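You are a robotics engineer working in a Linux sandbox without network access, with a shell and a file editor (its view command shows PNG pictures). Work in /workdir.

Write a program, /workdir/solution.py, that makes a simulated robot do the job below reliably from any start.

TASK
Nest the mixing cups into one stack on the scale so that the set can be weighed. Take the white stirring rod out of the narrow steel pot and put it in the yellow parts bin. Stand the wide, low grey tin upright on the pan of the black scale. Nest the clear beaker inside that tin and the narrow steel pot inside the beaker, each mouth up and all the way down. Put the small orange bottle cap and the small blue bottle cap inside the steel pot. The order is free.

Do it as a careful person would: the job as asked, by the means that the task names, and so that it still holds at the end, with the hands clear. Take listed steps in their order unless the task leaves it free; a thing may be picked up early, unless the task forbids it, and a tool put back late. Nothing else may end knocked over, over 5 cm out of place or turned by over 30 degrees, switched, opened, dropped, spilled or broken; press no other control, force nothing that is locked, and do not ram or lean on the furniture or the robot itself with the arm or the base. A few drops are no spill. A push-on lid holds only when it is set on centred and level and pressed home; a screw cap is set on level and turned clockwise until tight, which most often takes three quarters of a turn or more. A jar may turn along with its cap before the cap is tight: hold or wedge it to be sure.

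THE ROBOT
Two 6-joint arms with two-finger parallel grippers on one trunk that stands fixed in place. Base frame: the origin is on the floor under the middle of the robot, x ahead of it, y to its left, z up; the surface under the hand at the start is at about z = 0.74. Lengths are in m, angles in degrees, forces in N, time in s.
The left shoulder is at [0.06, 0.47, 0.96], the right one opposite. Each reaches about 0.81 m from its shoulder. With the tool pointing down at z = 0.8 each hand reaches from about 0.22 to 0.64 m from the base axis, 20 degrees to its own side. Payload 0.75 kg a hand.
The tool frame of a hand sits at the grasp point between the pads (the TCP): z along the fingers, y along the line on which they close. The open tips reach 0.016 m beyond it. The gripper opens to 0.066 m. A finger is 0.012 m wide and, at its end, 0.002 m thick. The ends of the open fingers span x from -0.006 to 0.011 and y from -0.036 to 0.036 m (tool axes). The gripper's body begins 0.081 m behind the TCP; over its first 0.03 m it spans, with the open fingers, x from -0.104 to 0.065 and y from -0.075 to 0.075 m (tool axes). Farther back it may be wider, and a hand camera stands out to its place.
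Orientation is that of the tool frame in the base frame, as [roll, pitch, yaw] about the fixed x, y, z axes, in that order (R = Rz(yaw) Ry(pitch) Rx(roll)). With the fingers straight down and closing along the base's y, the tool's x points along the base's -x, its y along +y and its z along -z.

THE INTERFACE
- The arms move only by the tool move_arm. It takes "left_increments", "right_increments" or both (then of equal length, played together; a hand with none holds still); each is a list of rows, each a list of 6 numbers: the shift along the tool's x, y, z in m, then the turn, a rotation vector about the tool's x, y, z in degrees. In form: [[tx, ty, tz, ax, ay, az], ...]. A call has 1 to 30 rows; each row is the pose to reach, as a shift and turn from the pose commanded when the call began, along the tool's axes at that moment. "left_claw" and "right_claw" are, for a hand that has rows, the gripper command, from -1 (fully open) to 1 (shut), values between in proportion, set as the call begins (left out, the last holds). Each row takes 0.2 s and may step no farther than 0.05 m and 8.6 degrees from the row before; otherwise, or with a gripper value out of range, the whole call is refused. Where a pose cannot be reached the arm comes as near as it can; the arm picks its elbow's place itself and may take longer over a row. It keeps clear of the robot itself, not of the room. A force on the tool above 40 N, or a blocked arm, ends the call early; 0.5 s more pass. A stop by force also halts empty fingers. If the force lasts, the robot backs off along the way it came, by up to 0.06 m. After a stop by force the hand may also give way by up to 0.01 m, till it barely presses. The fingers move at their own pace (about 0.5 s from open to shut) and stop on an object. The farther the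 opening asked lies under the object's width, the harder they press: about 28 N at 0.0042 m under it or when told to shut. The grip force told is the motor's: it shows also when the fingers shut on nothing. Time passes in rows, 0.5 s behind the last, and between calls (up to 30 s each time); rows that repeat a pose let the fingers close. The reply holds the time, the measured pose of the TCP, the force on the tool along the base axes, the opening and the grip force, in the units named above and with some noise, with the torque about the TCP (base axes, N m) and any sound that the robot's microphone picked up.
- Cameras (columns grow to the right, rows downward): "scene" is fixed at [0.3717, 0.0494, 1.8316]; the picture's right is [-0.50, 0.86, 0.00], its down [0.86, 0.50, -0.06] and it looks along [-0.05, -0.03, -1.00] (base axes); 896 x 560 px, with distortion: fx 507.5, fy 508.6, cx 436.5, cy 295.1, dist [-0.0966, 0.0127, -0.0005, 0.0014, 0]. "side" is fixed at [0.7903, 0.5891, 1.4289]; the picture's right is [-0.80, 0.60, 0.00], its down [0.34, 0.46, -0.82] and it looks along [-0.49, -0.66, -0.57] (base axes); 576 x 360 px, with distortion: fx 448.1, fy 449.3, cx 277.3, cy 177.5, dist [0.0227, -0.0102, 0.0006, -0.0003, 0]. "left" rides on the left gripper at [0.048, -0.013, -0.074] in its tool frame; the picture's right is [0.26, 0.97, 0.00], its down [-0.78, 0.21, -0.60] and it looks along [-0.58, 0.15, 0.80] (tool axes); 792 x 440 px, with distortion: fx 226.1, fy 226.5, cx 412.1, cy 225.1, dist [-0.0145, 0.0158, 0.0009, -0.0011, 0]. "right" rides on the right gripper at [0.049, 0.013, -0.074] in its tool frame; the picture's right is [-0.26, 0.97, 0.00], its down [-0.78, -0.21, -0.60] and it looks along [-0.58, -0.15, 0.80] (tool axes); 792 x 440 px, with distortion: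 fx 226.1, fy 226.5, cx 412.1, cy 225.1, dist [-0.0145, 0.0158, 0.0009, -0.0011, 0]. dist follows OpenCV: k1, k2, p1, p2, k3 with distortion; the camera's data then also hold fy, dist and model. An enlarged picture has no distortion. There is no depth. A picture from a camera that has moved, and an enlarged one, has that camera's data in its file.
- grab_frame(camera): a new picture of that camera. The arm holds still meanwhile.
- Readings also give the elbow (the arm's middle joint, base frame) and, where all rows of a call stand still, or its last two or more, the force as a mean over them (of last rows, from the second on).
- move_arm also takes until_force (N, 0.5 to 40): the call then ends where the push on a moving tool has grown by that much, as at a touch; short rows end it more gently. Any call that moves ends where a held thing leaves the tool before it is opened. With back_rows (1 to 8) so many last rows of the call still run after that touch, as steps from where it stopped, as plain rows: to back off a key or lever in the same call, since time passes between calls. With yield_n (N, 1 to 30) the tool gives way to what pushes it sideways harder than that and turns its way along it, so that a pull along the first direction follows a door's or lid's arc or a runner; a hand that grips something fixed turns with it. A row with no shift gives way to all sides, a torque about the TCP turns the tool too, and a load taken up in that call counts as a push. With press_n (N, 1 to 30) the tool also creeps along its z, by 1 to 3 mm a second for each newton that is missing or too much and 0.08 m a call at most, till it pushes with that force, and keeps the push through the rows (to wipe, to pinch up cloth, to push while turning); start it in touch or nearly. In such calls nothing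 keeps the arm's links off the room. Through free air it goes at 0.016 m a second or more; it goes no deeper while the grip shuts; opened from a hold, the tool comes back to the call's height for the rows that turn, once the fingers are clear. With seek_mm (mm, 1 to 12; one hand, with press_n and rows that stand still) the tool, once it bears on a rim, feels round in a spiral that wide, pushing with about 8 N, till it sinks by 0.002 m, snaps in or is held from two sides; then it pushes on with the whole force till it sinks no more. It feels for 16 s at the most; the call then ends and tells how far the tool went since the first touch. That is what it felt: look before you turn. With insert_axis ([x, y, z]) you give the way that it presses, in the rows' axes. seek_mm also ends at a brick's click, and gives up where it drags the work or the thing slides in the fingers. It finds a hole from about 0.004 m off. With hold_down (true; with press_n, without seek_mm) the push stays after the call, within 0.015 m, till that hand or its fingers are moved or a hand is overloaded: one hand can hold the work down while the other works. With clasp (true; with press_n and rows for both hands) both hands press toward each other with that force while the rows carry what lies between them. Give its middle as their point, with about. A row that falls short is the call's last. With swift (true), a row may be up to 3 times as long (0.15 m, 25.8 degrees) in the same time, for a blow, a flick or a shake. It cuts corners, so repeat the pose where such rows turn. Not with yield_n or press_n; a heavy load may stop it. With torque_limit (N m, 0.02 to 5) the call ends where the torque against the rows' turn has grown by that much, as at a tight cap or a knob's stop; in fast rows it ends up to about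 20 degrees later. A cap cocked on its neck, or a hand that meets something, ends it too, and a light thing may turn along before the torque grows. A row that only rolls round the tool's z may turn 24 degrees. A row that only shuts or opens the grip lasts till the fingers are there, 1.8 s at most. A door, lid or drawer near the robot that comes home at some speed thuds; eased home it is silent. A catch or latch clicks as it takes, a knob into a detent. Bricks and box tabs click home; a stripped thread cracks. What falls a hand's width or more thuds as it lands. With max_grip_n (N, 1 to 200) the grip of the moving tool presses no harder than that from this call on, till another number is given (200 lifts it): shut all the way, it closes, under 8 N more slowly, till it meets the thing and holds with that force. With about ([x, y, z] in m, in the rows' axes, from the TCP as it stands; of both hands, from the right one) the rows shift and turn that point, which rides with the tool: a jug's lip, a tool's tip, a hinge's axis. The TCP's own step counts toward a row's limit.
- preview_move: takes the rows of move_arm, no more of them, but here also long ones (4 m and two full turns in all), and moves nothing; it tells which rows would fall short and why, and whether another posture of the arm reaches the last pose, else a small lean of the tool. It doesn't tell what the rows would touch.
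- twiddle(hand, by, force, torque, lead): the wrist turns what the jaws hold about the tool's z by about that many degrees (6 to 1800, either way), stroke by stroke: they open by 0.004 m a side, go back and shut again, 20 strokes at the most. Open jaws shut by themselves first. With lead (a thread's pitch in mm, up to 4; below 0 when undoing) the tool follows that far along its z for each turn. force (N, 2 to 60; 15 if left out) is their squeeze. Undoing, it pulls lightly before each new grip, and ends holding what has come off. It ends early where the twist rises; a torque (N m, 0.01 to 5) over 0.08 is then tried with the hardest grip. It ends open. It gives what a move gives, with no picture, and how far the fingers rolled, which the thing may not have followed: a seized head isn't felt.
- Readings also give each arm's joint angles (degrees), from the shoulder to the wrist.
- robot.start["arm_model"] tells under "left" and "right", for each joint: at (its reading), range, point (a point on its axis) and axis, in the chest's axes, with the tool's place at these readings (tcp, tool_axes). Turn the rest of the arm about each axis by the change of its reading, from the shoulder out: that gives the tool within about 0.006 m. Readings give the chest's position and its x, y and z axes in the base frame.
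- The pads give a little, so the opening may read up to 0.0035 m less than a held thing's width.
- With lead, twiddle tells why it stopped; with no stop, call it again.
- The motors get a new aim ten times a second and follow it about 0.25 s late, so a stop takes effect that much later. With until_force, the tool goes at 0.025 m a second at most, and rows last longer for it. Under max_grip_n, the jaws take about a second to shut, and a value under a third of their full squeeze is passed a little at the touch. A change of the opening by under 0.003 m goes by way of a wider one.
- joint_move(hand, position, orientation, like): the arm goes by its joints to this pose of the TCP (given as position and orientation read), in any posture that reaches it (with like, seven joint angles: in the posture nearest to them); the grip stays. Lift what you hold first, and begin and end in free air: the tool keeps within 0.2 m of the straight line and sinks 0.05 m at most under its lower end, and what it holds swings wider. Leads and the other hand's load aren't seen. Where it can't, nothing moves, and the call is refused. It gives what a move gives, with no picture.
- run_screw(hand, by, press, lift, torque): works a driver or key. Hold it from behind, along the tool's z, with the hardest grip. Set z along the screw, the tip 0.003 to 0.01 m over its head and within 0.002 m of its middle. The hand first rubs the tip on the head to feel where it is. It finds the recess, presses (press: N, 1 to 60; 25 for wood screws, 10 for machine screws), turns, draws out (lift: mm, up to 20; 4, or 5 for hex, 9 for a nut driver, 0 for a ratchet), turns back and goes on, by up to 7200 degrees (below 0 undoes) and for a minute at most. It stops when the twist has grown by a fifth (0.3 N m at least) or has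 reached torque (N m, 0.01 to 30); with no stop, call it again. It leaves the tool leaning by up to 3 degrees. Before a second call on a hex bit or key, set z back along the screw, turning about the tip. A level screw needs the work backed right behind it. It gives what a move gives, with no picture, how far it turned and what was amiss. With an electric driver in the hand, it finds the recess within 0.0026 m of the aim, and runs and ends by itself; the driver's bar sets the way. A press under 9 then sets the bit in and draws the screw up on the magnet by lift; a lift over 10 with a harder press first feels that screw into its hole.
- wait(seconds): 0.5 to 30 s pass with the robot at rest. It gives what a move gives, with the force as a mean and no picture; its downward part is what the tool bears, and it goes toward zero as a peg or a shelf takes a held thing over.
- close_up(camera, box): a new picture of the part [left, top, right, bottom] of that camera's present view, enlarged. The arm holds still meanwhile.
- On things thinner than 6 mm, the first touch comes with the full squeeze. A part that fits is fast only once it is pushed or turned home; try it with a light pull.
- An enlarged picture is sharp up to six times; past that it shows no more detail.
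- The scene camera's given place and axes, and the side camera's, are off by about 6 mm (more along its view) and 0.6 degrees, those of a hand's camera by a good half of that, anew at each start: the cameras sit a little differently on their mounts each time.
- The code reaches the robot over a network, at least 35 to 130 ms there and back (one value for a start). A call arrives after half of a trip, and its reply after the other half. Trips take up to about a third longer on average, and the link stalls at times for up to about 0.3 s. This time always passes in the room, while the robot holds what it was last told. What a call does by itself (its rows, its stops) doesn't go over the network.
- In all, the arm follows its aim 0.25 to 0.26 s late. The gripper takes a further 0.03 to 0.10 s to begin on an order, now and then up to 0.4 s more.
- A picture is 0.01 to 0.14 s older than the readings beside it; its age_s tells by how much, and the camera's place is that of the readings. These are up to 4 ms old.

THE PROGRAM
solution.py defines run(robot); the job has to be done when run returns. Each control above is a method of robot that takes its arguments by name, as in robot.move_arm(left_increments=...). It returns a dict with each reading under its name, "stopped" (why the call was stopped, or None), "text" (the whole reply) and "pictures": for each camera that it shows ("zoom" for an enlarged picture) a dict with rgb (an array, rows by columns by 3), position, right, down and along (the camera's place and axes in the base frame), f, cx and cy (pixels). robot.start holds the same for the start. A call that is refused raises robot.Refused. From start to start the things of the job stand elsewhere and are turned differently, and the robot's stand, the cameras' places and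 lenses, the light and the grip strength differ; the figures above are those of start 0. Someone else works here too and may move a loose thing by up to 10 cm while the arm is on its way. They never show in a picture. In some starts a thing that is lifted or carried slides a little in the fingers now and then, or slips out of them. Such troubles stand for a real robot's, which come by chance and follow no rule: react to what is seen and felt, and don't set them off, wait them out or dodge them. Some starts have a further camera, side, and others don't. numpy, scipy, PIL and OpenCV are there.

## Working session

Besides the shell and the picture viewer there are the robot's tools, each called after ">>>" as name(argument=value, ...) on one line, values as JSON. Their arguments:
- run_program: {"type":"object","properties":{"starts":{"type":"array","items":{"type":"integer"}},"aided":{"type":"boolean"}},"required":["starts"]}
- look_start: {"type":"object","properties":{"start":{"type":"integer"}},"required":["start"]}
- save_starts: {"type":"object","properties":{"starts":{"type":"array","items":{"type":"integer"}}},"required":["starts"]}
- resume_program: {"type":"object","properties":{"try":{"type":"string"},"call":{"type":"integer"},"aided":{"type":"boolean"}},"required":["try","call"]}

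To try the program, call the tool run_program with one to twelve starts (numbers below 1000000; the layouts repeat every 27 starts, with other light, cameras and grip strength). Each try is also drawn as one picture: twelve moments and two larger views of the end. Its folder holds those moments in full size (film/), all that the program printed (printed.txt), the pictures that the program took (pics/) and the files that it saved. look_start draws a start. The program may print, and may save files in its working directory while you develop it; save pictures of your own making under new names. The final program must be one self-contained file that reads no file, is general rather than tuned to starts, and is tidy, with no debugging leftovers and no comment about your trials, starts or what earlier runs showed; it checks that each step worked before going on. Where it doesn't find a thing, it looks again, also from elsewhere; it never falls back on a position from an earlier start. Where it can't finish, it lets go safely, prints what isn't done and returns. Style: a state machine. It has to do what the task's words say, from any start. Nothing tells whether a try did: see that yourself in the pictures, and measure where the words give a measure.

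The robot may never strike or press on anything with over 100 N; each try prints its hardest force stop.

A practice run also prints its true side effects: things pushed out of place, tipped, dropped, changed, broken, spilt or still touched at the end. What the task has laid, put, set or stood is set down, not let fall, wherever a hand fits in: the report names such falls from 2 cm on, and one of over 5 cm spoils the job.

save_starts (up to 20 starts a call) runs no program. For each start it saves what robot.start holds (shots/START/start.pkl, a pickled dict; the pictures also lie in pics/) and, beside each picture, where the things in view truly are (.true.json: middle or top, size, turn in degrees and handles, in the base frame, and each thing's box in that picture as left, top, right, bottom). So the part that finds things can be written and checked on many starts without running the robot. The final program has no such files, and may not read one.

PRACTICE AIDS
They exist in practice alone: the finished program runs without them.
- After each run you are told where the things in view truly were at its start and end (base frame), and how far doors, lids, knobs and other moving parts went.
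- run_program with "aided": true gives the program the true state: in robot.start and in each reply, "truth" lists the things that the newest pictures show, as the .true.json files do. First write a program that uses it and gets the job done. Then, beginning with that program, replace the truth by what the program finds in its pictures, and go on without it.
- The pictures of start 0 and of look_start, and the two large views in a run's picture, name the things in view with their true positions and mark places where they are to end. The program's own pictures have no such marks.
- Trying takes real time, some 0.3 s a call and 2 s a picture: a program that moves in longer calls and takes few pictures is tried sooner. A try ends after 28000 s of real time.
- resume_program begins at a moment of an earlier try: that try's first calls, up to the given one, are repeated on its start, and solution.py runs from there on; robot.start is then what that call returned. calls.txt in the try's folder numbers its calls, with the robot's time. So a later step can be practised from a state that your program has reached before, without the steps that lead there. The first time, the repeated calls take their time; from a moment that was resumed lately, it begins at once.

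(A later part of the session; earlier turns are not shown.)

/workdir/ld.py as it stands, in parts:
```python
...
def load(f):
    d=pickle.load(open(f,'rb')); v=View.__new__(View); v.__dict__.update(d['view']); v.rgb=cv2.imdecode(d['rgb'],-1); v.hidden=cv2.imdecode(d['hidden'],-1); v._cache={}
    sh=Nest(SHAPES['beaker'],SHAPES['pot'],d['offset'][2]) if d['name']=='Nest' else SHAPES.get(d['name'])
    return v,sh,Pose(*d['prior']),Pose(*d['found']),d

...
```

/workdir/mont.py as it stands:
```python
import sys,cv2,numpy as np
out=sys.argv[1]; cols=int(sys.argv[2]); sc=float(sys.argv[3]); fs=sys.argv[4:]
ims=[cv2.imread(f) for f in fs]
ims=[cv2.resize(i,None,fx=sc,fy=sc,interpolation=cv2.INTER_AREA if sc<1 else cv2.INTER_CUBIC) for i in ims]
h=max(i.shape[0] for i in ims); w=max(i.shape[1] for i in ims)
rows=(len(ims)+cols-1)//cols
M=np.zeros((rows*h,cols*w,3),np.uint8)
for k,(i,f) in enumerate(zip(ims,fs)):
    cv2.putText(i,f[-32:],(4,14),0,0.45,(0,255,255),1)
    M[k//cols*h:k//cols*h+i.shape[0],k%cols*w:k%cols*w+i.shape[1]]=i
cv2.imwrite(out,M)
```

```bash
cd /workdir; sed -n "/==> ('pot'/,\$p" runs/034_start150/log.txt | grep -v 'fit_upright\|fit Nest\| fit pot\| peer' | cut -c1-420 | head -120
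```

```text
  ==> ('pot', 'right', 0, -1) host beaker tilt 24 cost 3.0 [ 508.6 -369.   855. ]
APPROACH #131 t=179 real 339 w 0.0403 tip [ 265.8 -383.1 1079.9] bias [-4.4  4.6  0.4] skew [ 0.3 -0.7 -0.1]
GRASP #136 t=190 real 350 w 0.0303 tip [335.1 110.2 835.2] bias [-2.7  2.3 -1.3] skew [ 0.1 -0.7  0. ]
   shut #139 w 0.0030 Fg 32.9 tip [ 28.9 -10.5 -14.3]
   L059 #141 measure_load pot off [ 1.2 -0.2  1.3] lean [ 0.9 -0.3] sup 0.90 seen 0.52
  load [ -3.8  29.  -15. ] lean [ 1.1 -0.3] w 0.003
CARRY #141 t=196 real 359 w 0.0030 tip [335.5 111.  819.4] bias [-2.7  2.3 -1.3] skew [ 0.1 -0.7  0. ]
ALIGN #143 t=205 real 376 w 0.0030 tip [ 458.6 -324.9  907.9] bias [-2.7  2.3 -1.3] skew [ 0.1 -0.7  0. ]
   L060 #144 measure_load pot off [ 0.   0.1 -0.2] lean [-0.1 -0.2] sup 0.94 seen 0.52
   L061 #145 fit beaker off [ 5.1 -4.  -4.4] lean [-1.8  0.7] sup 0.83 seen 1.00
   L062 #147 measure_load pot off [-0.1 -0.1  0.3] lean [-0.1 -0.1] sup 0.95 seen 0.51
   L063 #148 fit beaker off [0.2 0.8 0.6] lean [-0. -0.] sup 0.93 seen 0.44
   L064 #150 measure_load pot off [ 0.1  0.1 -0.1] lean [0. 0.] sup 0.92 seen 0.49
   L065 #151 fit beaker off [-0.3  0.4  0.9] lean [ 0. -0.] sup 0.96 seen 0.28
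  load [ -3.8  29.  -15. ] lean [-0.1  0.2] w 0.003
LOWER #151 t=210 real 401 w 0.0030 tip [ 515.2 -398.8  909. ] bias [-5.1  4.1  3.8] skew [-1.   0.8  0.5]
   sink #154 20.0 lag 0.7 side [0.7 1.3] F [1.4, -0.7, 5.5] w 0.0030 
   sink #155 10.6 lag 7.1 side [2.3 0.2] F [1.0, 0.0, 16.2] w 0.0030 
  XX Setback the pot sticks in the beaker
RECOVER #155 t=218 real 413 w 0.0030 tip [ 518.  -396.8  886.9] bias [-5.1  4.1  3.8] skew [-1.   0.8  0.5]
   L066 #158 measure_load pot off [-0.1 -0.1  0.1] lean [-0.9 -1.9] sup 0.92 seen 0.53
   sink #160 6.0 lag 3.0 side [ 0.1 -0.2] F [-0.7, -3.2, 6.8] w 0.0030 
SURVEY #164 t=241 real 446
   L067 #165 confirm scale off [-0.8 -0.8 -5.2] lean [-0. -0.] sup 0.84 seen 1.00
   L068 #165 confirm bin off [-0.2  0.3 -1.3] lean [0. 0.] sup 0.88 seen 0.85
  AT scale [470. -67. 758.] bin [445. 261. 865.] tin [470. -66. 818.] beaker [ 511. -368.  835.] pot [311. 118. 820.] blue cap [311. 118. 760.] orange cap [311. 118. 760.] rod [445. 261. 746.] missing []
PLAN #171 t=241 real 465
  ==> ('pot', 'right', 0, 1) host beaker tilt 24 cost 3.3 [ 511.1 -368.   855. ]
APPROACH #172 t=241 real 466 w 0.0111 tip [ 263.7 -384.9 1073.2] bias [-4.   4.2 -0.7] skew [ 0.3 -0.7 -0.1]
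GRASP #177 t=252 real 475 w 0.0300 tip [285.2 131.7 835.5] bias [-3.1  2.5 -1.8] skew [ 0.3 -0.7 -0.1]
   shut #179 w 0.0033 Fg 32.8 tip [-28.1  13.3 -15.9]
   L076 #181 measure_load pot off [-1.2  0.1  2. ] lean [-1.4 -0. ] sup 0.93 seen 0.47
  load [ -4.  -29.2 -16.6] lean [-0.9  0.9] w 0.0033
CARRY #181 t=257 real 484 w 0.0033 tip [283.5 132.7 818.9] bias [-3.1  2.5 -1.8] skew [ 0.3 -0.7 -0.1]
ALIGN #183 t=268 real 499 w 0.0033 tip [ 494.2 -371.8  907.5] bias [-3.1  2.5 -1.8] skew [ 0.3 -0.7 -0.1]
   L077 #184 measure_load pot off [ 0.1 -0.1  0.1] lean [-0.1  0.3] sup 0.88 seen 0.45
   L078 #185 fit beaker off [ 3.3 -3.  -2.8] lean [-1.1  0.6] sup 0.95 seen 0.53
   L079 #187 measure_load pot off [ 0.1 -0.  -0.1] lean [ 0. -0.] sup 0.87 seen 0.45
   L080 #188 fit beaker off [-0.2 -0.6 -0.2] lean [0. 0.] sup 0.93 seen 0.53
  load [ -4.2 -29.3 -16.6] lean [-0.5 -0.2] w 0.0033
LOWER #188 t=270 real 514 w 0.0033 tip [ 508.4 -339.5  910.2] bias [-4.8  5.3  1.6] skew [-0.5  0.2  0.3]
   sink #190 20.0 lag 0.6 side [0.4 0.3] F [2.5, -0.6, 5.4] w 0.0033 
   sink #191 10.7 lag 1.0 side [0.7 0.1] F [2.7, 0.5, 5.4] w 0.0033 
   sink #192 10.7 lag 1.6 side [-0.1  0.2] F [1.5, -0.2, 4.9] w 0.0033 
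   sink #193 10.7 lag 1.2 side [-0.6 -0. ] F [1.6, 1.7, 4.9] w 0.0033 
   sink #194 10.7 lag 2.4 side [0.6 0.2] F [1.6, -0.2, 5.7] w 0.0033 
   sink #195 13.0 lag 5.8 side [1.8 0.2] F [1.0, 0.6, 9.3] w 0.0033 
RELEASE #195 t=283 real 534 w 0.0033 tip [ 508.4 -337.   839.1] bias [-4.8  5.3  1.6] skew [-0.5  0.2  0.3]
SURVEY #199 t=291 real 546
   L081 #200 confirm scale off [-0.8 -0.8 -5.3] lean [-0. -0.] sup 0.84 seen 1.00
   L082 #200 confirm bin off [-0.2  0.1 -0.9] lean [0. 0.] sup 0.89 seen 0.85
  AT scale [470. -67. 758.] bin [445. 261. 865.] tin [470. -66. 818.] beaker [ 511. -366.  835.] pot [ 512. -364.  855.] blue cap [ 512. -364.  795.] orange cap [ 512. -364.  795.] rod [445. 261. 746.] missing []
PLAN #207 t=291 real 571
  ==> ('push', 'right', 1) host None tilt 14 cost 1.0 [ 511.4 -365.9  835. ]
PRESS #208 t=291 real 571 w 0.0115 tip [ 265.2 -386.3 1076.1] bias [-3.6  3.4 -0.9] skew [ 0.3 -0.7 -0.1]
   gauge 18.5 off [ 3.7 -1.7 -3.5] sup 0.86 
  !! stretch 0.438 F [-4.7, -0.3, -1.2] tip [ 516.9 -366.3  880.1] goal [ 513.4 -365.5  868.5]
  !! #214 stopped in row 3 (right hand): the force on the tool passed its limit at 40 N (the readings are from after the stop); the commanded pose is now the measured one | right joints allow a turn about the tool's z of: [170.0, -170.0] stops so far: 1, the hardest at 40 N stopped in row 3 (right hand): the force on the tool passed its limit at 40 N (the readings are from after the stop); the commanded pose is now t
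  XX Blocked the right arm stopped: stopped in row 3 (right hand): the force on the tool passed its limit at 40 N (the readings are from after the stop); the commanded pose is now the measured one
RECOVER #214 t=313 real 599 w 0.0444 tip [ 516.9 -366.3  880.1] bias [-6.9  4.8  2.8] skew [-0.  -0.4  0. ]
SURVEY #218 t=320 real 606
   L099 #219 confirm scale off [-0.8 -0.7 -5.2] lean [-0. -0.] sup 0.84 seen 1.00
   L100 #219 confirm bin off [-0.2  0.2 -1.1] lean [0. 0.] sup 0.89 seen 0.85
  AT scale [470. -67. 758.] bin [445. 261. 865.] tin [471. -66. 818.] beaker [ 512. -366.  835.] pot [ 512. -365.  854.] blue cap [ 512. -365.  794.] orange cap [ 512. -365.  794.] rod [445. 261. 746.] missing []
PLAN #226 t=320 real 630
  ==> ('push', 'right', 1) host None tilt 14 cost 1.0 [ 511.6 -365.5  835. ]
PRESS #227 t=320 real 630 w 0.0204 tip [ 267.1 -386.2 1079.2] bias [-4.   4.2 -0.7] skew [ 0.2 -0.7 -0. ]
   gauge 18.5 off [ 3.1 -1.2 -3.1] sup 0.87 
  !! stretch 0.435 F [6.3, 2.9, 1.2] tip [ 508.1 -365.5  879.3] goal [ 513.6 -365.1  868.5]
  !! #231 stopped in row 4 (right hand): the force on the tool passed its limit at 40 N (the readings are from after the stop); the commanded pose is now the measured one | right joints allow a turn about the tool's z of: [170.0, -170.0] stops so far: 2, the hardest at 40 N stopped in row 4 (right hand): the force on the tool passed its limit at 40 N (the readings are from after the stop); the commanded pose is now t
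  XX Blocked the right arm stopped: stopped in row 4 (right hand): the force on the tool passed its limit at 40 N (the readings are from after the stop); the commanded pose is now the measured one
RECOVER #231 t=339 real 660 w 0.0444 tip [ 508.1 -365.5  879.3] bias [-6.8  5.2  2.5] skew [-0.  -0.5  0. ]
SURVEY #235 t=346 real 668
   L117 #236 confirm scale off [-0.8 -0.7 -5. ] lean [-0. -0.] sup 0.84 seen 1.00
   L118 #236 confirm bin off [-0.2  0.2 -1.1] lean [0. 0.] sup 0.89 seen 0.85
  AT scale [470. -67. 758.] bin [445. 261. 865.] tin [470. -66. 818.] beaker [ 512. -365.  835.] pot [ 512. -365.  853.] blue cap [ 512. -365.  793.] orange cap [ 512. -365.  793.] rod [445. 261. 746.] missing []
PLAN #243 t=346 real 690
  ==> ('push', 'right', -1) host None tilt 12 cost 2.5 [ 511.6 -365.4  835. ]
PRESS #244 t=346 real 691 w 0.0204 tip [ 264.9 -384.3 1080.2] bias [-4.4  4.5  0.4] skew [ 0.2 -0.7 -0. ]
   gauge 18.5 off [ 2.6 -0.8 -2. ] sup 0.86 
   gauge 19.0 off [ 0.1 -0.4 -0.1] sup 0.95 
   mv [-0.9  1.6  0.4] [-0.5  1.6  0.3] [-0.2  1.5  0.2] q [ 0.2 47.3  0.1]
   bear #273 71 s from [ 1.8  1.9 17.2] z/lead/F 17.2/0/-1 14.3/2/5 11.4/4/7 9.7/8/10 8.5/11/17 8.4/16/22 8.5/17/18 8.5/22/26 8.4/20/19 8.2/24/24 8.0/22/20 7.8/25/23 7.8/23/20 7.9/26/25 side [ 3.4 -1.2] F [13.6, 0.9, 25.2] w 0.0444 
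   gauge 14.0 off [0.2 0.6 0.4] sup 0.86 
  XX Setback the pot does not slide down the beaker
RECOVER #277 t=452 real 883 w 0.0196 tip [ 497.4 -403.3  894.6] bias [-6.9  4.8  2.2] skew [-0.1 -0.4  0. ]
SURVEY #281 t=466 real 894
   L155 #282 confirm scale off [-0.8 -0.8 -5.1] lean [-0. -0.] sup 0.84 seen 1.00
   L156 #282 confirm bin off [-0.2  0.2 -1.1] lean [0. 0.] sup 0.89 seen 0.85
  AT scale [470. -67. 758.] bin [445. 261. 865.] tin [470. -66. 818.] beaker [ 512. -365.  835.] pot [ 512. -365.  849.] blue cap [ 512. -365.  789.] orange cap [ 512. -365.  789.] rod [445. 261. 746.] missing []
PLAN #289 t=466 real 920
  ==> ('push', 'right', 1) host None tilt 14 cost 1.0 [ 512.  -365.5  835. ]
PRESS #290 t=466 real 920 w 0.0196 tip [ 263.3 -385.8 1083.3] bias [-4.8  4.8  1.5] skew [ 0.1 -0.6 -0. ]
   gauge 14.0 off [ 2.1 -0.1 -0.9] sup 0.89 
  !! stretch 0.429 F [12.1, 2.3, 0.4] tip [ 502.5 -367.8  879.3] goal [ 513.9 -365.1  864. ]
  !! #294 stopped in row 3 (right hand): the force on the tool passed its limit at 40 N (the readings are from after the stop); the commanded pose is now the measured one | right joints allow a turn about the tool's z of: [170.0, -170.0] stops so far: 3, the hardest at 40 N stopped in row 3 (right hand): the force on the tool passed its limit at 40 N (the readings are from after the stop); the commanded pose is now t
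  XX Blocked the right arm stopped: stopped in row 3 (right hand): the force on the tool passed its limit at 40 N (the readings are from after the stop); the commanded pose is now the measured one
RECOVER #294 t=485 real 943 w 0.0437 tip [ 502.5 -367.8  879.3] bias [-6.7  4.6  2.5] skew [-0.2 -0.5  0.1]
SURVEY #298 t=492 real 951
   L173 #299 confirm scale off [-0.7 -0.7 -5. ] lean [-0. -0.] sup 0.84 seen 1.00
   L174 #299 confirm bin off [-0.2  0.2 -0.9] lean [0. 0.] sup 0.89 seen 0.85
  AT scale [470. -67. 758.] bin [445. 261. 865.] tin [470. -66. 818.] beaker [ 512. -365.  835.] pot [ 512. -365.  849.] blue cap [ 512. -365.  789.] orange cap [ 512. -365.  789.] rod [445. 261. 746.] missing []
PLAN #306 t=492 real 976
  ==> ('push', 'right', -1) host None tilt 12 cost 2.5 [ 512.  -365.4  835. ]
PRESS #307 t=492 real 977 w 0.0196 tip [ 264.8 -385.5 1083.5] bias [-5.8  4.7  2. ] skew [ 0.1 -0.6  0. ]
   gauge 14.0 off [ 1.  -0.7 -0.2] sup 0.89 
   mv [-2.1  1.  -2.5] [-2.6  0.7 -2.3] [2.  0.7 1.9] [0.3 1.  1.9] q [ 0.3 49.6 -0.3]
   gauge 14.0 off [-0.3  0.1  0.6] sup 0.96 
   mv [-2.2  1.2 -1.3] [-1.4  0.8 -1.7] [ 0.6  1.2 -1.5] [-0.2  1.1  0.9] q [ 0.3 47.1  0. ]
   bear #338 56 s from [ 1.7  1.5 12.9] z/lead/F 12.9/1/-10 13.7/7/-3 13.6/12/0 11.9/15/2 9.1/17/4 8.3/21/10 8.5/27/13 8.6/32/17 8.9/37/21 8.7/39/22 8.5/39/20 8.6/42/23 8.4/41/20 8.5/43/22 side [3.2 0.2] F [18.1, 4.2, 21.9] w 0.0437 
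   gauge 14.0 off [-0.5  1.6 -0.7] sup 0.85 
  XX Setback the pot does not slide down the beaker
RECOVER #342 t=588 real 1142 w 0.0196 tip [ 497.6 -403.4  895. ] bias [-5.8  3.4  2.4] skew [-0.1 -0.4  0. ]
SURVEY #346 t=603 real 1156
   L211 #347 confirm scale off [-0.8 -0.8 -5.3] lean [-0. -0.] sup 0.84 seen 1.00
   L212 #347 confirm bin off [-0.2  0.1 -1. ] lean [0. 0.] sup 0.89 seen 0.85
  AT scale [470. -67. 758.] bin [445. 261. 865.] tin [471. -66. 818.] beaker [ 512. -364.  835.] pot [ 512. -363.  849.] blue cap [ 512. -363.  789.] orange cap [ 512. -363.  789.] rod [445. 261. 746.] missing []
PLAN #354 t=603 real 1183
  ==> ('push', 'right', 1) host None tilt 14 cost 1.0 [ 511.5 -364.   835. ]
PRESS #355 t=603 real 1184 w 0.0196 tip [ 265.3 -386.2 1083.9] bias [-6.6  4.8  2.2] skew [ 0.1 -0.5  0. ]
```

```bash
cd /workdir && for s in 153 156 145; do echo "=== $s"; sed -n "/==> ('push'/,/^APPROACH/p" runs/034_start$s/log.txt | grep -v '^   L\| peer' | cut -c1-520; done
```

```text
=== 153
  ==> ('push', 'right', 1) host None tilt 14 cost 0.9 [ 459.4 -380.2  835. ]
PRESS #175 t=211 real 445 w 0.0108 tip [ 243.4 -392.7 1078.1] bias [-27.6  -3.1  -1.3] skew [ 1.8  0.5 -0.4]
   gauge 20.0 off [-5.4  0.9 -1. ] sup 0.89 
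   gauge 19.5 off [-0.1  0.5  1.1] sup 0.96 
   bear #235 203 s from [ 2.1  0.9 18.1] z/lead/F 18.1/1/6 13.1/1/7 10.3/3/9 9.4/7/12 7.1/10/17 5.7/13/20 3.4/13/17 2.6/18/24 0.9/14/16 0.5/18/25 -1.3/15/19 -2.8/18/23 -4.0/15/16 -4.3/20/26 -5.4/17/20 -6.3/18/23 -7.3/16/18 -7.3/21/29 -8.3/18/22 -8.9/17/22 -9.7/17/21 -10.6/17/22 -11.7/16/20 -12.8/18/21 -14.1/17/21 -15.3/17/22 -16.3/17/22 -16.8/17/21 -17.0/18/23 -17.0/16/20 -17.2/19/26 -17.3/17/23 side [2.4 0.8] F [0.1, -0.5, 22.7] w 0.0412 
   gauge -6.0 off [-3.5  1.  -0.5] sup 0.91 
SEAT #239 t=445 real 826 w 0.0202 tip [ 436.7 -355.7  894.3] bias [-17.8  -5.1  -0.4] skew [ 1.7  0.9 -0.4]
   gauge -6.0 off [ 0.  -0.1  0.8] sup 0.96 
   sink #247 1.5 lag 0.4 side [0.4 0.1] F [1.8, 1.0, 6.6] w 0.0200 
   shut #248 w 0.0028 Fg 4.7 tip [-9.4 32.2 -1.2]
  !! stretch 0.372 F [-2.5, -1.8, -1.0] tip [ 442.4 -355.6  805.7] goal [ 442.8 -355.5  805.8]
  !! #264 stopped in row 1 (right hand): the held thing left the tool; the commanded pose is now the measured one | right joints allow a turn about the tool's z of: [170.0, -170.0] stopped in row 1 (right hand): the held thing left the tool; the commanded pose is now the measured one
   bear #264 56 s from [-9.4 32.2 -1.2] z/lead/F -1.2/-1/4 -1.8/4/10 -2.7/8/13 -3.6/12/17 -5.4/14/19 -5.9/15/18 -6.9/16/19 -8.2/16/20 -10.0/15/17 -29.2/-0/5 side [-7.2 -7.5] F [-0.8, 0.3, 4.7] w 0.0000 
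  XX Blocked the right arm stopped: stopped in row 1 (right hand): the held thing left the tool; the commanded pose is now the measured one
RECOVER #264 t=530 real 991 w 0.0000 tip [ 442.4 -355.6  805.7] bias [-17.9  -5.1  -1.1] skew [ 1.5  0.9 -0.4]
SURVEY #268 t=537 real 1004
  AT scale [ 443. -102.  758.] bin [467. 148. 865.] tin [442. -98. 818.] rod [467. 148. 746.] missing ['beaker', 'pot', 'blue cap', 'orange cap']
PLAN #352 t=612 real 1269
=== 156
  ==> ('push', 'left', 1) host None tilt 12 cost 0.7 [339.1 -42.9 835. ]
PRESS #204 t=266 real 505 w 0.0113 tip [ 270.4  376.  1082. ] bias [  2.7 -12.2   2.8] skew [-1.5 -0.6  0.6]
   gauge 19.5 off [-1.1  2.1  0.1] sup 0.93 
   gauge 19.0 off [0.9 0.1 0.8] sup 0.98 
   bear #250 135 s from [ 1.4 -1.5 16.4] z/lead/F 16.4/-1/-1 15.0/3/5 10.8/4/6 8.9/7/8 6.2/9/11 3.7/12/14 2.7/16/15 1.0/19/17 -0.1/23/20 -2.5/23/15 -2.9/28/21 -5.3/27/19 -6.8/31/20 -8.9/31/21 -10.7/31/21 -12.3/30/21 -13.6/31/19 -15.0/33/23 -15.5/32/20 -15.7/34/22 -15.8/33/22 -16.0/32/21 -16.1/34/23 -16.2/33/22 side [ 2.3 -3. ] F [-1.3, 0.5, 22.1] w 0.0421 
   gauge -5.5 off [-2.  -0.6 -0.8] sup 0.89 
SEAT #254 t=436 real 790 w 0.0203 tip [359.2  -6.5 897.3] bias [  5.2 -12.    2.4] skew [-0.5 -2.1  0.3]
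   gauge -5.5 off [ 0.9 -0.2  0.2] sup 0.96 
   mv [ 0.2 -0.4  3.2] [-0.5  0.4 -2.1] [-0.2  0.1  2.6] [ 0.4 -1.2  1.5] q [ 0.  58.8 -0.2]
   shut #262 w 0.0027 Fg 5.2 tip [28.1 16.6  1.9]
   sink #266 1.5 lag -3.5 side [-0.7  0.9] F [0.5, -1.3, 3.9] w 0.0199 
   shut #267 w 0.0062 Fg 5.5 tip [27.3 18.1 -5.9]
   sink #269 -2.0 lag -3.5 side [ 0.5 -1. ] F [-2.7, 3.2, -8.4] w 0.0203 
   shut #270 w 0.0027 Fg 5.5 tip [29.3 17.1  0.1]
   shut #272 w 0.0027 Fg 5.6 tip [30.3 15.3  1.8]
   sink #276 1.5 lag -3.8 side [-3.   0.3] F [-1.9, 5.2, 2.5] w 0.0199 
   shut #277 w 0.0059 Fg 5.3 tip [27.5 16.2 -4.6]
   sink #279 -2.0 lag -2.1 side [-0.1  0.9] F [1.6, -3.2, -7.5] w 0.0199 
   shut #280 w 0.0027 Fg 5.9 tip [27.6 16.5  1.3]
   shut #282 w 0.0027 Fg 5.3 tip [28.2 16.3  1.2]
   shut #284 w 0.0027 Fg 6.1 tip [28.8 16.2  1.4]
   shut #286 w 0.0027 Fg 5.1 tip [29.4 16.3  1.1]
  !! stretch 0.535 F [-0.8, 2.9, -1.3] tip [370.3 -27.9 837.1] goal [367.7 -25.3 827. ]
  !! #288 stopped in row 3 (left hand): the held thing left the tool; the commanded pose is now the measured one | left joints allow a turn about the tool's z of: [170.0, -170.0] stopped in row 3 (left hand): the held thing left the tool; the commanded pose is now the measured one
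   bear #288 2 s from [29.4 16.3  1.1] z/lead/F 1.1/-1/1 1.4/4/-6 side [ 0.1 -0.1] F [-3.9, 5.6, -5.7] w 0.0000 
  XX Blocked the left arm stopped: stopped in row 3 (left hand): the held thing left the tool; the commanded pose is now the measured one
RECOVER #288 t=517 real 905 w 0.0000 tip [370.3 -27.9 837.1] bias [  4.3 -11.9   2.1] skew [-0.4 -2.1  0.3]
SURVEY #292 t=525 real 915
  AT scale [525.  -0. 758.] bin [546. 251. 865.] tin [510.   3. 818.] beaker [339. -43. 835.] pot [339. -42. 829.] blue cap [339. -42. 769.] orange cap [339. -42. 769.] rod [546. 251. 746.] missing []
PLAN #298 t=525 real 936
  ==> ('push', 'right', -1) host None tilt 12 cost 0.7 [339.2 -42.8 835. ]
PRESS #299 t=525 real 936 w 0.0144 tip [ 279.7 -393.3 1080.7] bias [ 9.1 -2.1  1.8] skew [ 0.1 -0.1 -0.3]
   gauge -5.0 off [ 2.7  1.7 -0.2] sup 0.88 
   gauge -5.0 off [0.3 1.6 0.3] sup 0.88 
SEAT #306 t=544 real 970 w 0.0203 tip [352.4 -79.6 893.4] bias [ 5.8 -5.5  1.6] skew [ 0.3 -0.3 -0.4]
   mv [ 3.4 -1.1  3. ] [-1.9  0.6 -1. ] [-2.3  0.1 -1.3] [-0.6  2.   1.5] q [ 0.4 52.2 -0.4]
   gauge -5.0 off [-0.6  0.4  0.4] sup 0.94 
   shut #314 w 0.0027 Fg 5.1 tip [ 26.8 -17.9   0.9]
   bear #349 131 s from [ 26.8 -17.9   0.9] z/lead/F 0.9/-0/2 -0.5/3/6 -0.5/8/10 -3.3/11/14 -3.4/16/18 -4.1/17/15 -4.3/22/23 -4.7/20/16 -5.0/25/22 -5.8/22/18 -6.4/24/20 -6.9/24/19 -7.4/24/19 -7.9/26/21 -8.3/23/18 -8.5/26/19 -9.0/26/22 -9.4/24/19 -9.5/26/21 -9.3/24/19 -9.3/26/21 side [1.9 2.1] F [1.9, -0.1, 20.7] w 0.0027 
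   gauge -11.0 off [-2.9  9.2 -0.7] sup 0.86 
SURVEY #355 t=719 real 1349
  AT scale [525.  -0. 758.] bin [546. 251. 865.] tin [510.   3. 818.] beaker [335. -33. 835.] pot [336. -33. 824.] blue cap [336. -33. 764.] orange cap [336. -33. 764.] rod [546. 251. 746.] missing []
PLAN #362 t=719 real 1367
  ==> ('beaker', 'left', 0, -1) host tin tilt 28 cost 3.3 [509.7   2.6 857. ]
APPROACH #363 t=719 real 1368 w 0.0199 tip [ 275.9  370.1 1081.4] bias [  2.8 -12.6   2.2] skew [-1.5 -0.6  0.6]
=== 145
  ==> ('push', 'left', 1) host None tilt 12 cost 0.7 [308.2 -17.  835. ]
PRESS #201 t=253 real 493 w 0.0108 tip [ 258.7  397.6 1076.9] bias [-9.3  9.3  0.5] skew [ 1.4 -0.4 -0.6]
   gauge 17.0 off [1.1 0.7 2.3] sup 0.89 
   gauge 17.0 off [-0.4 -0.7  0.2] sup 0.95 
   mv [ 1.2 -0.5  0.8] [-0.3  1.1 -1.7] [-0.7  0.9 -1.7] [ 1.3 -3.1  2.7] q [-0.1 59.5  0.1]
   bear #270 203 s from [ 2.3 -4.8 17.7] z/lead/F 17.7/3/-9 18.7/9/-2 15.9/11/-1 15.1/15/-0 10.4/15/1 9.7/20/2 6.8/22/4 4.8/25/6 4.1/29/8 3.1/33/10 2.1/37/13 1.2/41/15 0.5/46/16 -0.6/49/18 -1.6/53/20 -4.4/53/16 -4.8/58/22 -7.3/55/18 -7.6/60/24 -9.1/57/20 -10.8/58/21 -12.2/58/20 -13.6/59/21 -15.1/59/21 -16.4/59/21 -17.3/59/22 -17.6/59/21 -17.8/60/22 -18.3/59/21 -18.6/60/22 -18.7/59/23 -18.9/58/21 -19.0/59/23 -19.2/58/21 -19.3/60/23 -19.4/58/21 -19.5/59/21 -19.4/60/22 side [ 0.8 -1.3] F [-3.8, 4.3, 21.7] w 0.0410 
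   gauge -8.0 off [ 1.8 -0.1 -2.1] sup 0.91 
SEAT #274 t=493 real 866 w 0.0199 tip [327.   16.2 896. ] bias [-11.2   7.8   0.3] skew [ 1.1  1.4 -0.5]
   gauge -8.5 off [-0.2 -0.2  0.6] sup 0.96 
   sink #280 1.5 lag 0.1 side [-0.1  0.1] F [-1.1, 2.3, 4.2] w 0.0199 
   sink #283 1.5 lag 0.7 side [ 1.2 -0.9] F [-0.6, 1.9, 3.8] w 0.0199 
   sink #286 1.5 lag 0.1 side [0.  0.1] F [0.8, 0.8, 3.9] w 0.0199 
   sink #289 1.5 lag 1.0 side [0.1 0. ] F [-3.9, 7.4, 4.4] w 0.0199 
   sink #292 1.5 lag -0.0 side [ 0.8 -1. ] F [-2.6, 5.4, 2.9] w 0.0199 
   sink #295 1.5 lag 0.6 side [0.1 0. ] F [-4.2, 6.7, 4.3] w 0.0199 
   sink #298 1.5 lag 1.5 side [ 0.4 -0.9] F [-4.2, 8.7, 3.8] w 0.0199 
   sink #301 1.5 lag 1.9 side [ 0.3 -0.5] F [-1.8, 6.0, 3.2] w 0.0199 
   sink #304 1.5 lag 1.8 side [ 1.1 -1.2] F [0.4, 0.6, 4.3] w 0.0199 
   sink #307 1.5 lag 1.6 side [ 0.2 -0.8] F [-2.3, 4.9, 3.4] w 0.0199 
   sink #310 1.5 lag -0.2 side [-0.   0.1] F [-4.5, 8.5, 2.4] w 0.0199 
   sink #313 1.5 lag -0.3 side [-0.1  0.1] F [-4.1, 6.2, 3.3] w 0.0199 
   sink #316 1.5 lag 0.9 side [-0.4 -0.2] F [-3.9, 6.1, 3.4] w 0.0199 
   sink #319 1.5 lag 0.7 side [-0.1 -0.7] F [0.8, 0.6, 4.2] w 0.0199 
   gauge -7.5 off [-22.7 -10.3  -0.6] sup 0.87 
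   gauge -7.5 off [-0.1 -0.7  0.8] sup 0.95 
   shut #327 w 0.0026 Fg 5.7 tip [29.5 15.8  0.1]
   shut #329 w 0.0026 Fg 5.3 tip [29.9 15.2  0.2]
   shut #331 w 0.0026 Fg 5.4 tip [29.9 14.6  0.3]
   shut #333 w 0.0026 Fg 5.5 tip [30.2 14.1  0.6]
  !! stretch 0.523 F [-3.0, 5.7, -1.7] tip [339.4  -2.9 836.4] goal [337.8  -1.3 836. ]
  !! #335 stopped in row 2 (left hand): the held thing left the tool; the commanded pose is now the measured one | left joints allow a turn about the tool's z of: [170.0, -170.0] stopped in row 2 (left hand): the held thing left the tool; the commanded pose is now the measured one
   sink #337 1.5 lag 2.0 side [ 0.2 -0.2] F [0.7, -1.9, 1.8] w 0.0199 
   sink #340 1.5 lag 3.3 side [ 0.1 -0.2] F [0.8, -0.1, 2.1] w 0.0199 
   sink #343 1.5 lag 4.5 side [ 0.6 -1.1] F [4.6, -8.1, 6.3] w 0.0199 
   sink #346 1.5 lag 6.6 side [ 0.8 -1.6] F [2.4, -3.9, 4.9] w 0.0199 
   sink #349 1.5 lag 7.6 side [-0.4 -1.3] F [1.1, -3.0, 4.7] w 0.0199 
   sink #352 1.5 lag 7.1 side [-0.1  0.1] F [-0.5, 0.8, 4.2] w 0.0199 
   sink #355 1.5 lag 7.3 side [-0.2  0. ] F [-3.5, 6.3, 2.5] w 0.0199 
   sink #358 1.5 lag 7.6 side [ 1.4 -2. ] F [-3.9, 7.0, 2.0] w 0.0199 
   sink #361 1.5 lag 8.2 side [0.  0.1] F [0.7, -0.7, 4.5] w 0.0199 
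   sink #364 1.5 lag 8.6 side [ 0.1 -0.1] F [1.0, -0.7, 4.7] w 0.0199 
   gauge -6.5 off [-11.9  -7.7  -0.9] sup 0.96 
   gauge -6.5 off [-0.5 -0.6  0.9] sup 0.95 
   sink #375 1.5 lag -0.5 side [-0.1  0.1] F [-2.1, 2.7, 3.4] w 0.0199 
   shut #376 w 0.0048 Fg 2.0 tip [29.6 14.1 -2. ]
   bear #402 94 s from [29.6 14.1 -2. ] z/lead/F -2.0/-1/4 -3.4/2/7 -4.7/6/9 -5.2/10/15 -5.3/15/18 -5.9/17/15 -6.1/22/21 -6.8/21/17 -7.5/24/20 -8.5/24/21 -9.1/23/18 -9.8/25/21 -9.9/23/20 -9.9/24/19 -9.9/25/21 -9.9/23/17 side [ 1.  -1.2] F [1.8, -2.8, 16.8] w 0.0048 
   gauge -11.0 off [-4.  -4.  -0.5] sup 0.87 
SURVEY #408 t=802 real 1402
  AT scale [495. -17. 758.] bin [515. 229. 865.] tin [481. -13. 818.] beaker [270. -41. 835.] pot [271. -41. 824.] blue cap [271. -41. 764.] orange cap [271. -41. 764.] rod [515. 229. 746.] missing []
PLAN #420 t=802 real 1439
  ==> ('beaker', 'right', 0, 1) host tin tilt 24 cost 2.6 [481.2 -12.5 857. ]
APPROACH #421 t=802 real 1440 w 0.0137 tip [ 262.4 -386.2 1079. ] bias [-7.7  3.5 -2. ] skew [ 0.7 -0.3 -0.3]
```

```bash
cd /workdir && ls runs/034_start150/film runs/034_start153/film && python - <<'E'
import json,glob,collections
S=collections.OrderedDict()
for s in range(27):
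    for f in glob.glob('/workdir/shots/%d/pics/*.true.json'%s):
        t=json.load(open(f)); t=t if isinstance(t,list) else t.get('things',t)
        for x in t:
            if x['name'] in ('stator','bore gauge','barcode scanner','lab beaker','scrap tin'): S.setdefault(s,{})[x['name']]=(x.get('centre'),x.get('size'))
print(S[0]); 
for s,v in S.items(): print(s,{k[:6]:x[0][:2] for k,x in v.items()})
E
python mont.py v/a.png 3 0.7 $(ls runs/034_start150/film/* | sed -n '4,9p')
```

```text
runs/034_start150/film:
00_0s.png
01_38s.png
02_85s.png
03_110s.png
04_156s.png
05_214s.png
06_310s.png
07_419s.png
08_493s.png
09_585s.png
10_699s.png
11_775s.png

runs/034_start153/film:
00_0s.png
01_36s.png
02_50s.png
03_81s.png
04_118s.png
05_141s.png
06_196s.png
07_241s.png
08_344s.png
09_494s.png
10_537s.png
11_612s.png
{'scrap tin': ([0.326, -0.236, 0.77], [0.09, 0.088, 0.06]), 'lab beaker': ([0.52, -0.26, 0.787], [0.075, 0.071, 0.095])}
0 {'scrap ': [0.326, -0.236], 'lab be': [0.52, -0.26]}
1 {'scrap ': [0.319, -0.25], 'lab be': [0.444, -0.222]}
2 {'scrap ': [0.459, -0.296], 'lab be': [0.537, -0.182], 'barcod': [0.69, 0.259]}
3 {'scrap ': [0.425, -0.235], 'lab be': [0.559, -0.299]}
4 {'scrap ': [0.317, -0.196], 'lab be': [0.424, -0.259], 'stator': [0.5, -0.5]}
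5 {'scrap ': [0.263, -0.154], 'lab be': [0.399, -0.269], 'barcod': [0.64, 0.328], 'bore g': [0.63, -0.142]}
6 {'scrap ': [0.327, -0.202], 'lab be': [0.494, -0.348], 'bore g': [0.68, -0.221]}
7 {'scrap ': [0.386, -0.187], 'lab be': [0.533, -0.153]}
8 {'scrap ': [0.406, -0.26], 'lab be': [0.573, -0.31]}
9 {'scrap ': [0.378, -0.313], 'lab be': [0.422, -0.184], 'bore g': [0.68, -0.2]}
10 {'scrap ': [0.408, -0.297], 'lab be': [0.51, -0.17], 'stator': [0.45, -0.5], 'bore g': [0.665, -0.2]}
11 {'scrap ': [0.349, -0.333], 'lab be': [0.475, -0.408], 'stator': [0.5, -0.6], 'bore g': [0.647, -0.3], 'barcod': [0.657, 0.17]}
12 {'scrap ': [0.373, -0.295], 'lab be': [0.516, -0.238]}
13 {'scrap ': [0.326, -0.337], 'lab be': [0.535, -0.245], 'barcod': [0.69, 0.247], 'bore g': [0.68, -0.223]}
14 {'scrap ': [0.323, -0.225], 'lab be': [0.457, -0.225], 'bore g': [0.68, -0.16], 'barcod': [0.69, 0.31]}
15 {'scrap ': [0.396, -0.23], 'lab be': [0.516, -0.374], 'barcod': [0.645, 0.22]}
16 {'scrap ': [0.327, -0.262], 'lab be': [0.495, -0.175], 'bore g': [0.68, -0.13]}
17 {'scrap ': [0.398, -0.292], 'lab be': [0.517, -0.228]}
18 {'scrap ': [0.33, -0.34], 'lab be': [0.473, -0.376], 'stator': [0.45, -0.6], 'bore g': [0.63, -0.279], 'barcod': [0.64, 0.191]}
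19 {'scrap ': [0.409, -0.277], 'lab be': [0.49, -0.127], 'bore g': [0.63, -0.162], 'barcod': [0.64, 0.308], 'stator': [0.45, -0.5]}
20 {'scrap ': [0.272, -0.248], 'lab be': [0.439, -0.265], 'bore g': [0.63, -0.175], 'barcod': [0.64, 0.295]}
21 {'scrap ': [0.35, -0.155], 'lab be': [0.524, -0.164], 'bore g': [0.68, -0.175]}
22 {'scrap ': [0.378, -0.294], 'lab be': [0.519, -0.308], 'stator': [0.45, -0.55]}
23 {'scrap ': [0.295, -0.293], 'lab be': [0.469, -0.305], 'stator': [0.45, -0.5], 'bore g': [0.669, -0.2]}
24 {'scrap ': [0.388, -0.23], 'lab be': [0.546, -0.279]}
25 {'scrap ': [0.312, -0.336], 'lab be': [0.44, -0.266], 'bore g': [0.635, -0.25], 'stator': [0.5, -0.55], 'barcod': [0.645, 0.22]}
26 {'scrap ': [0.434, -0.32], 'lab be': [0.434, -0.184]}
```

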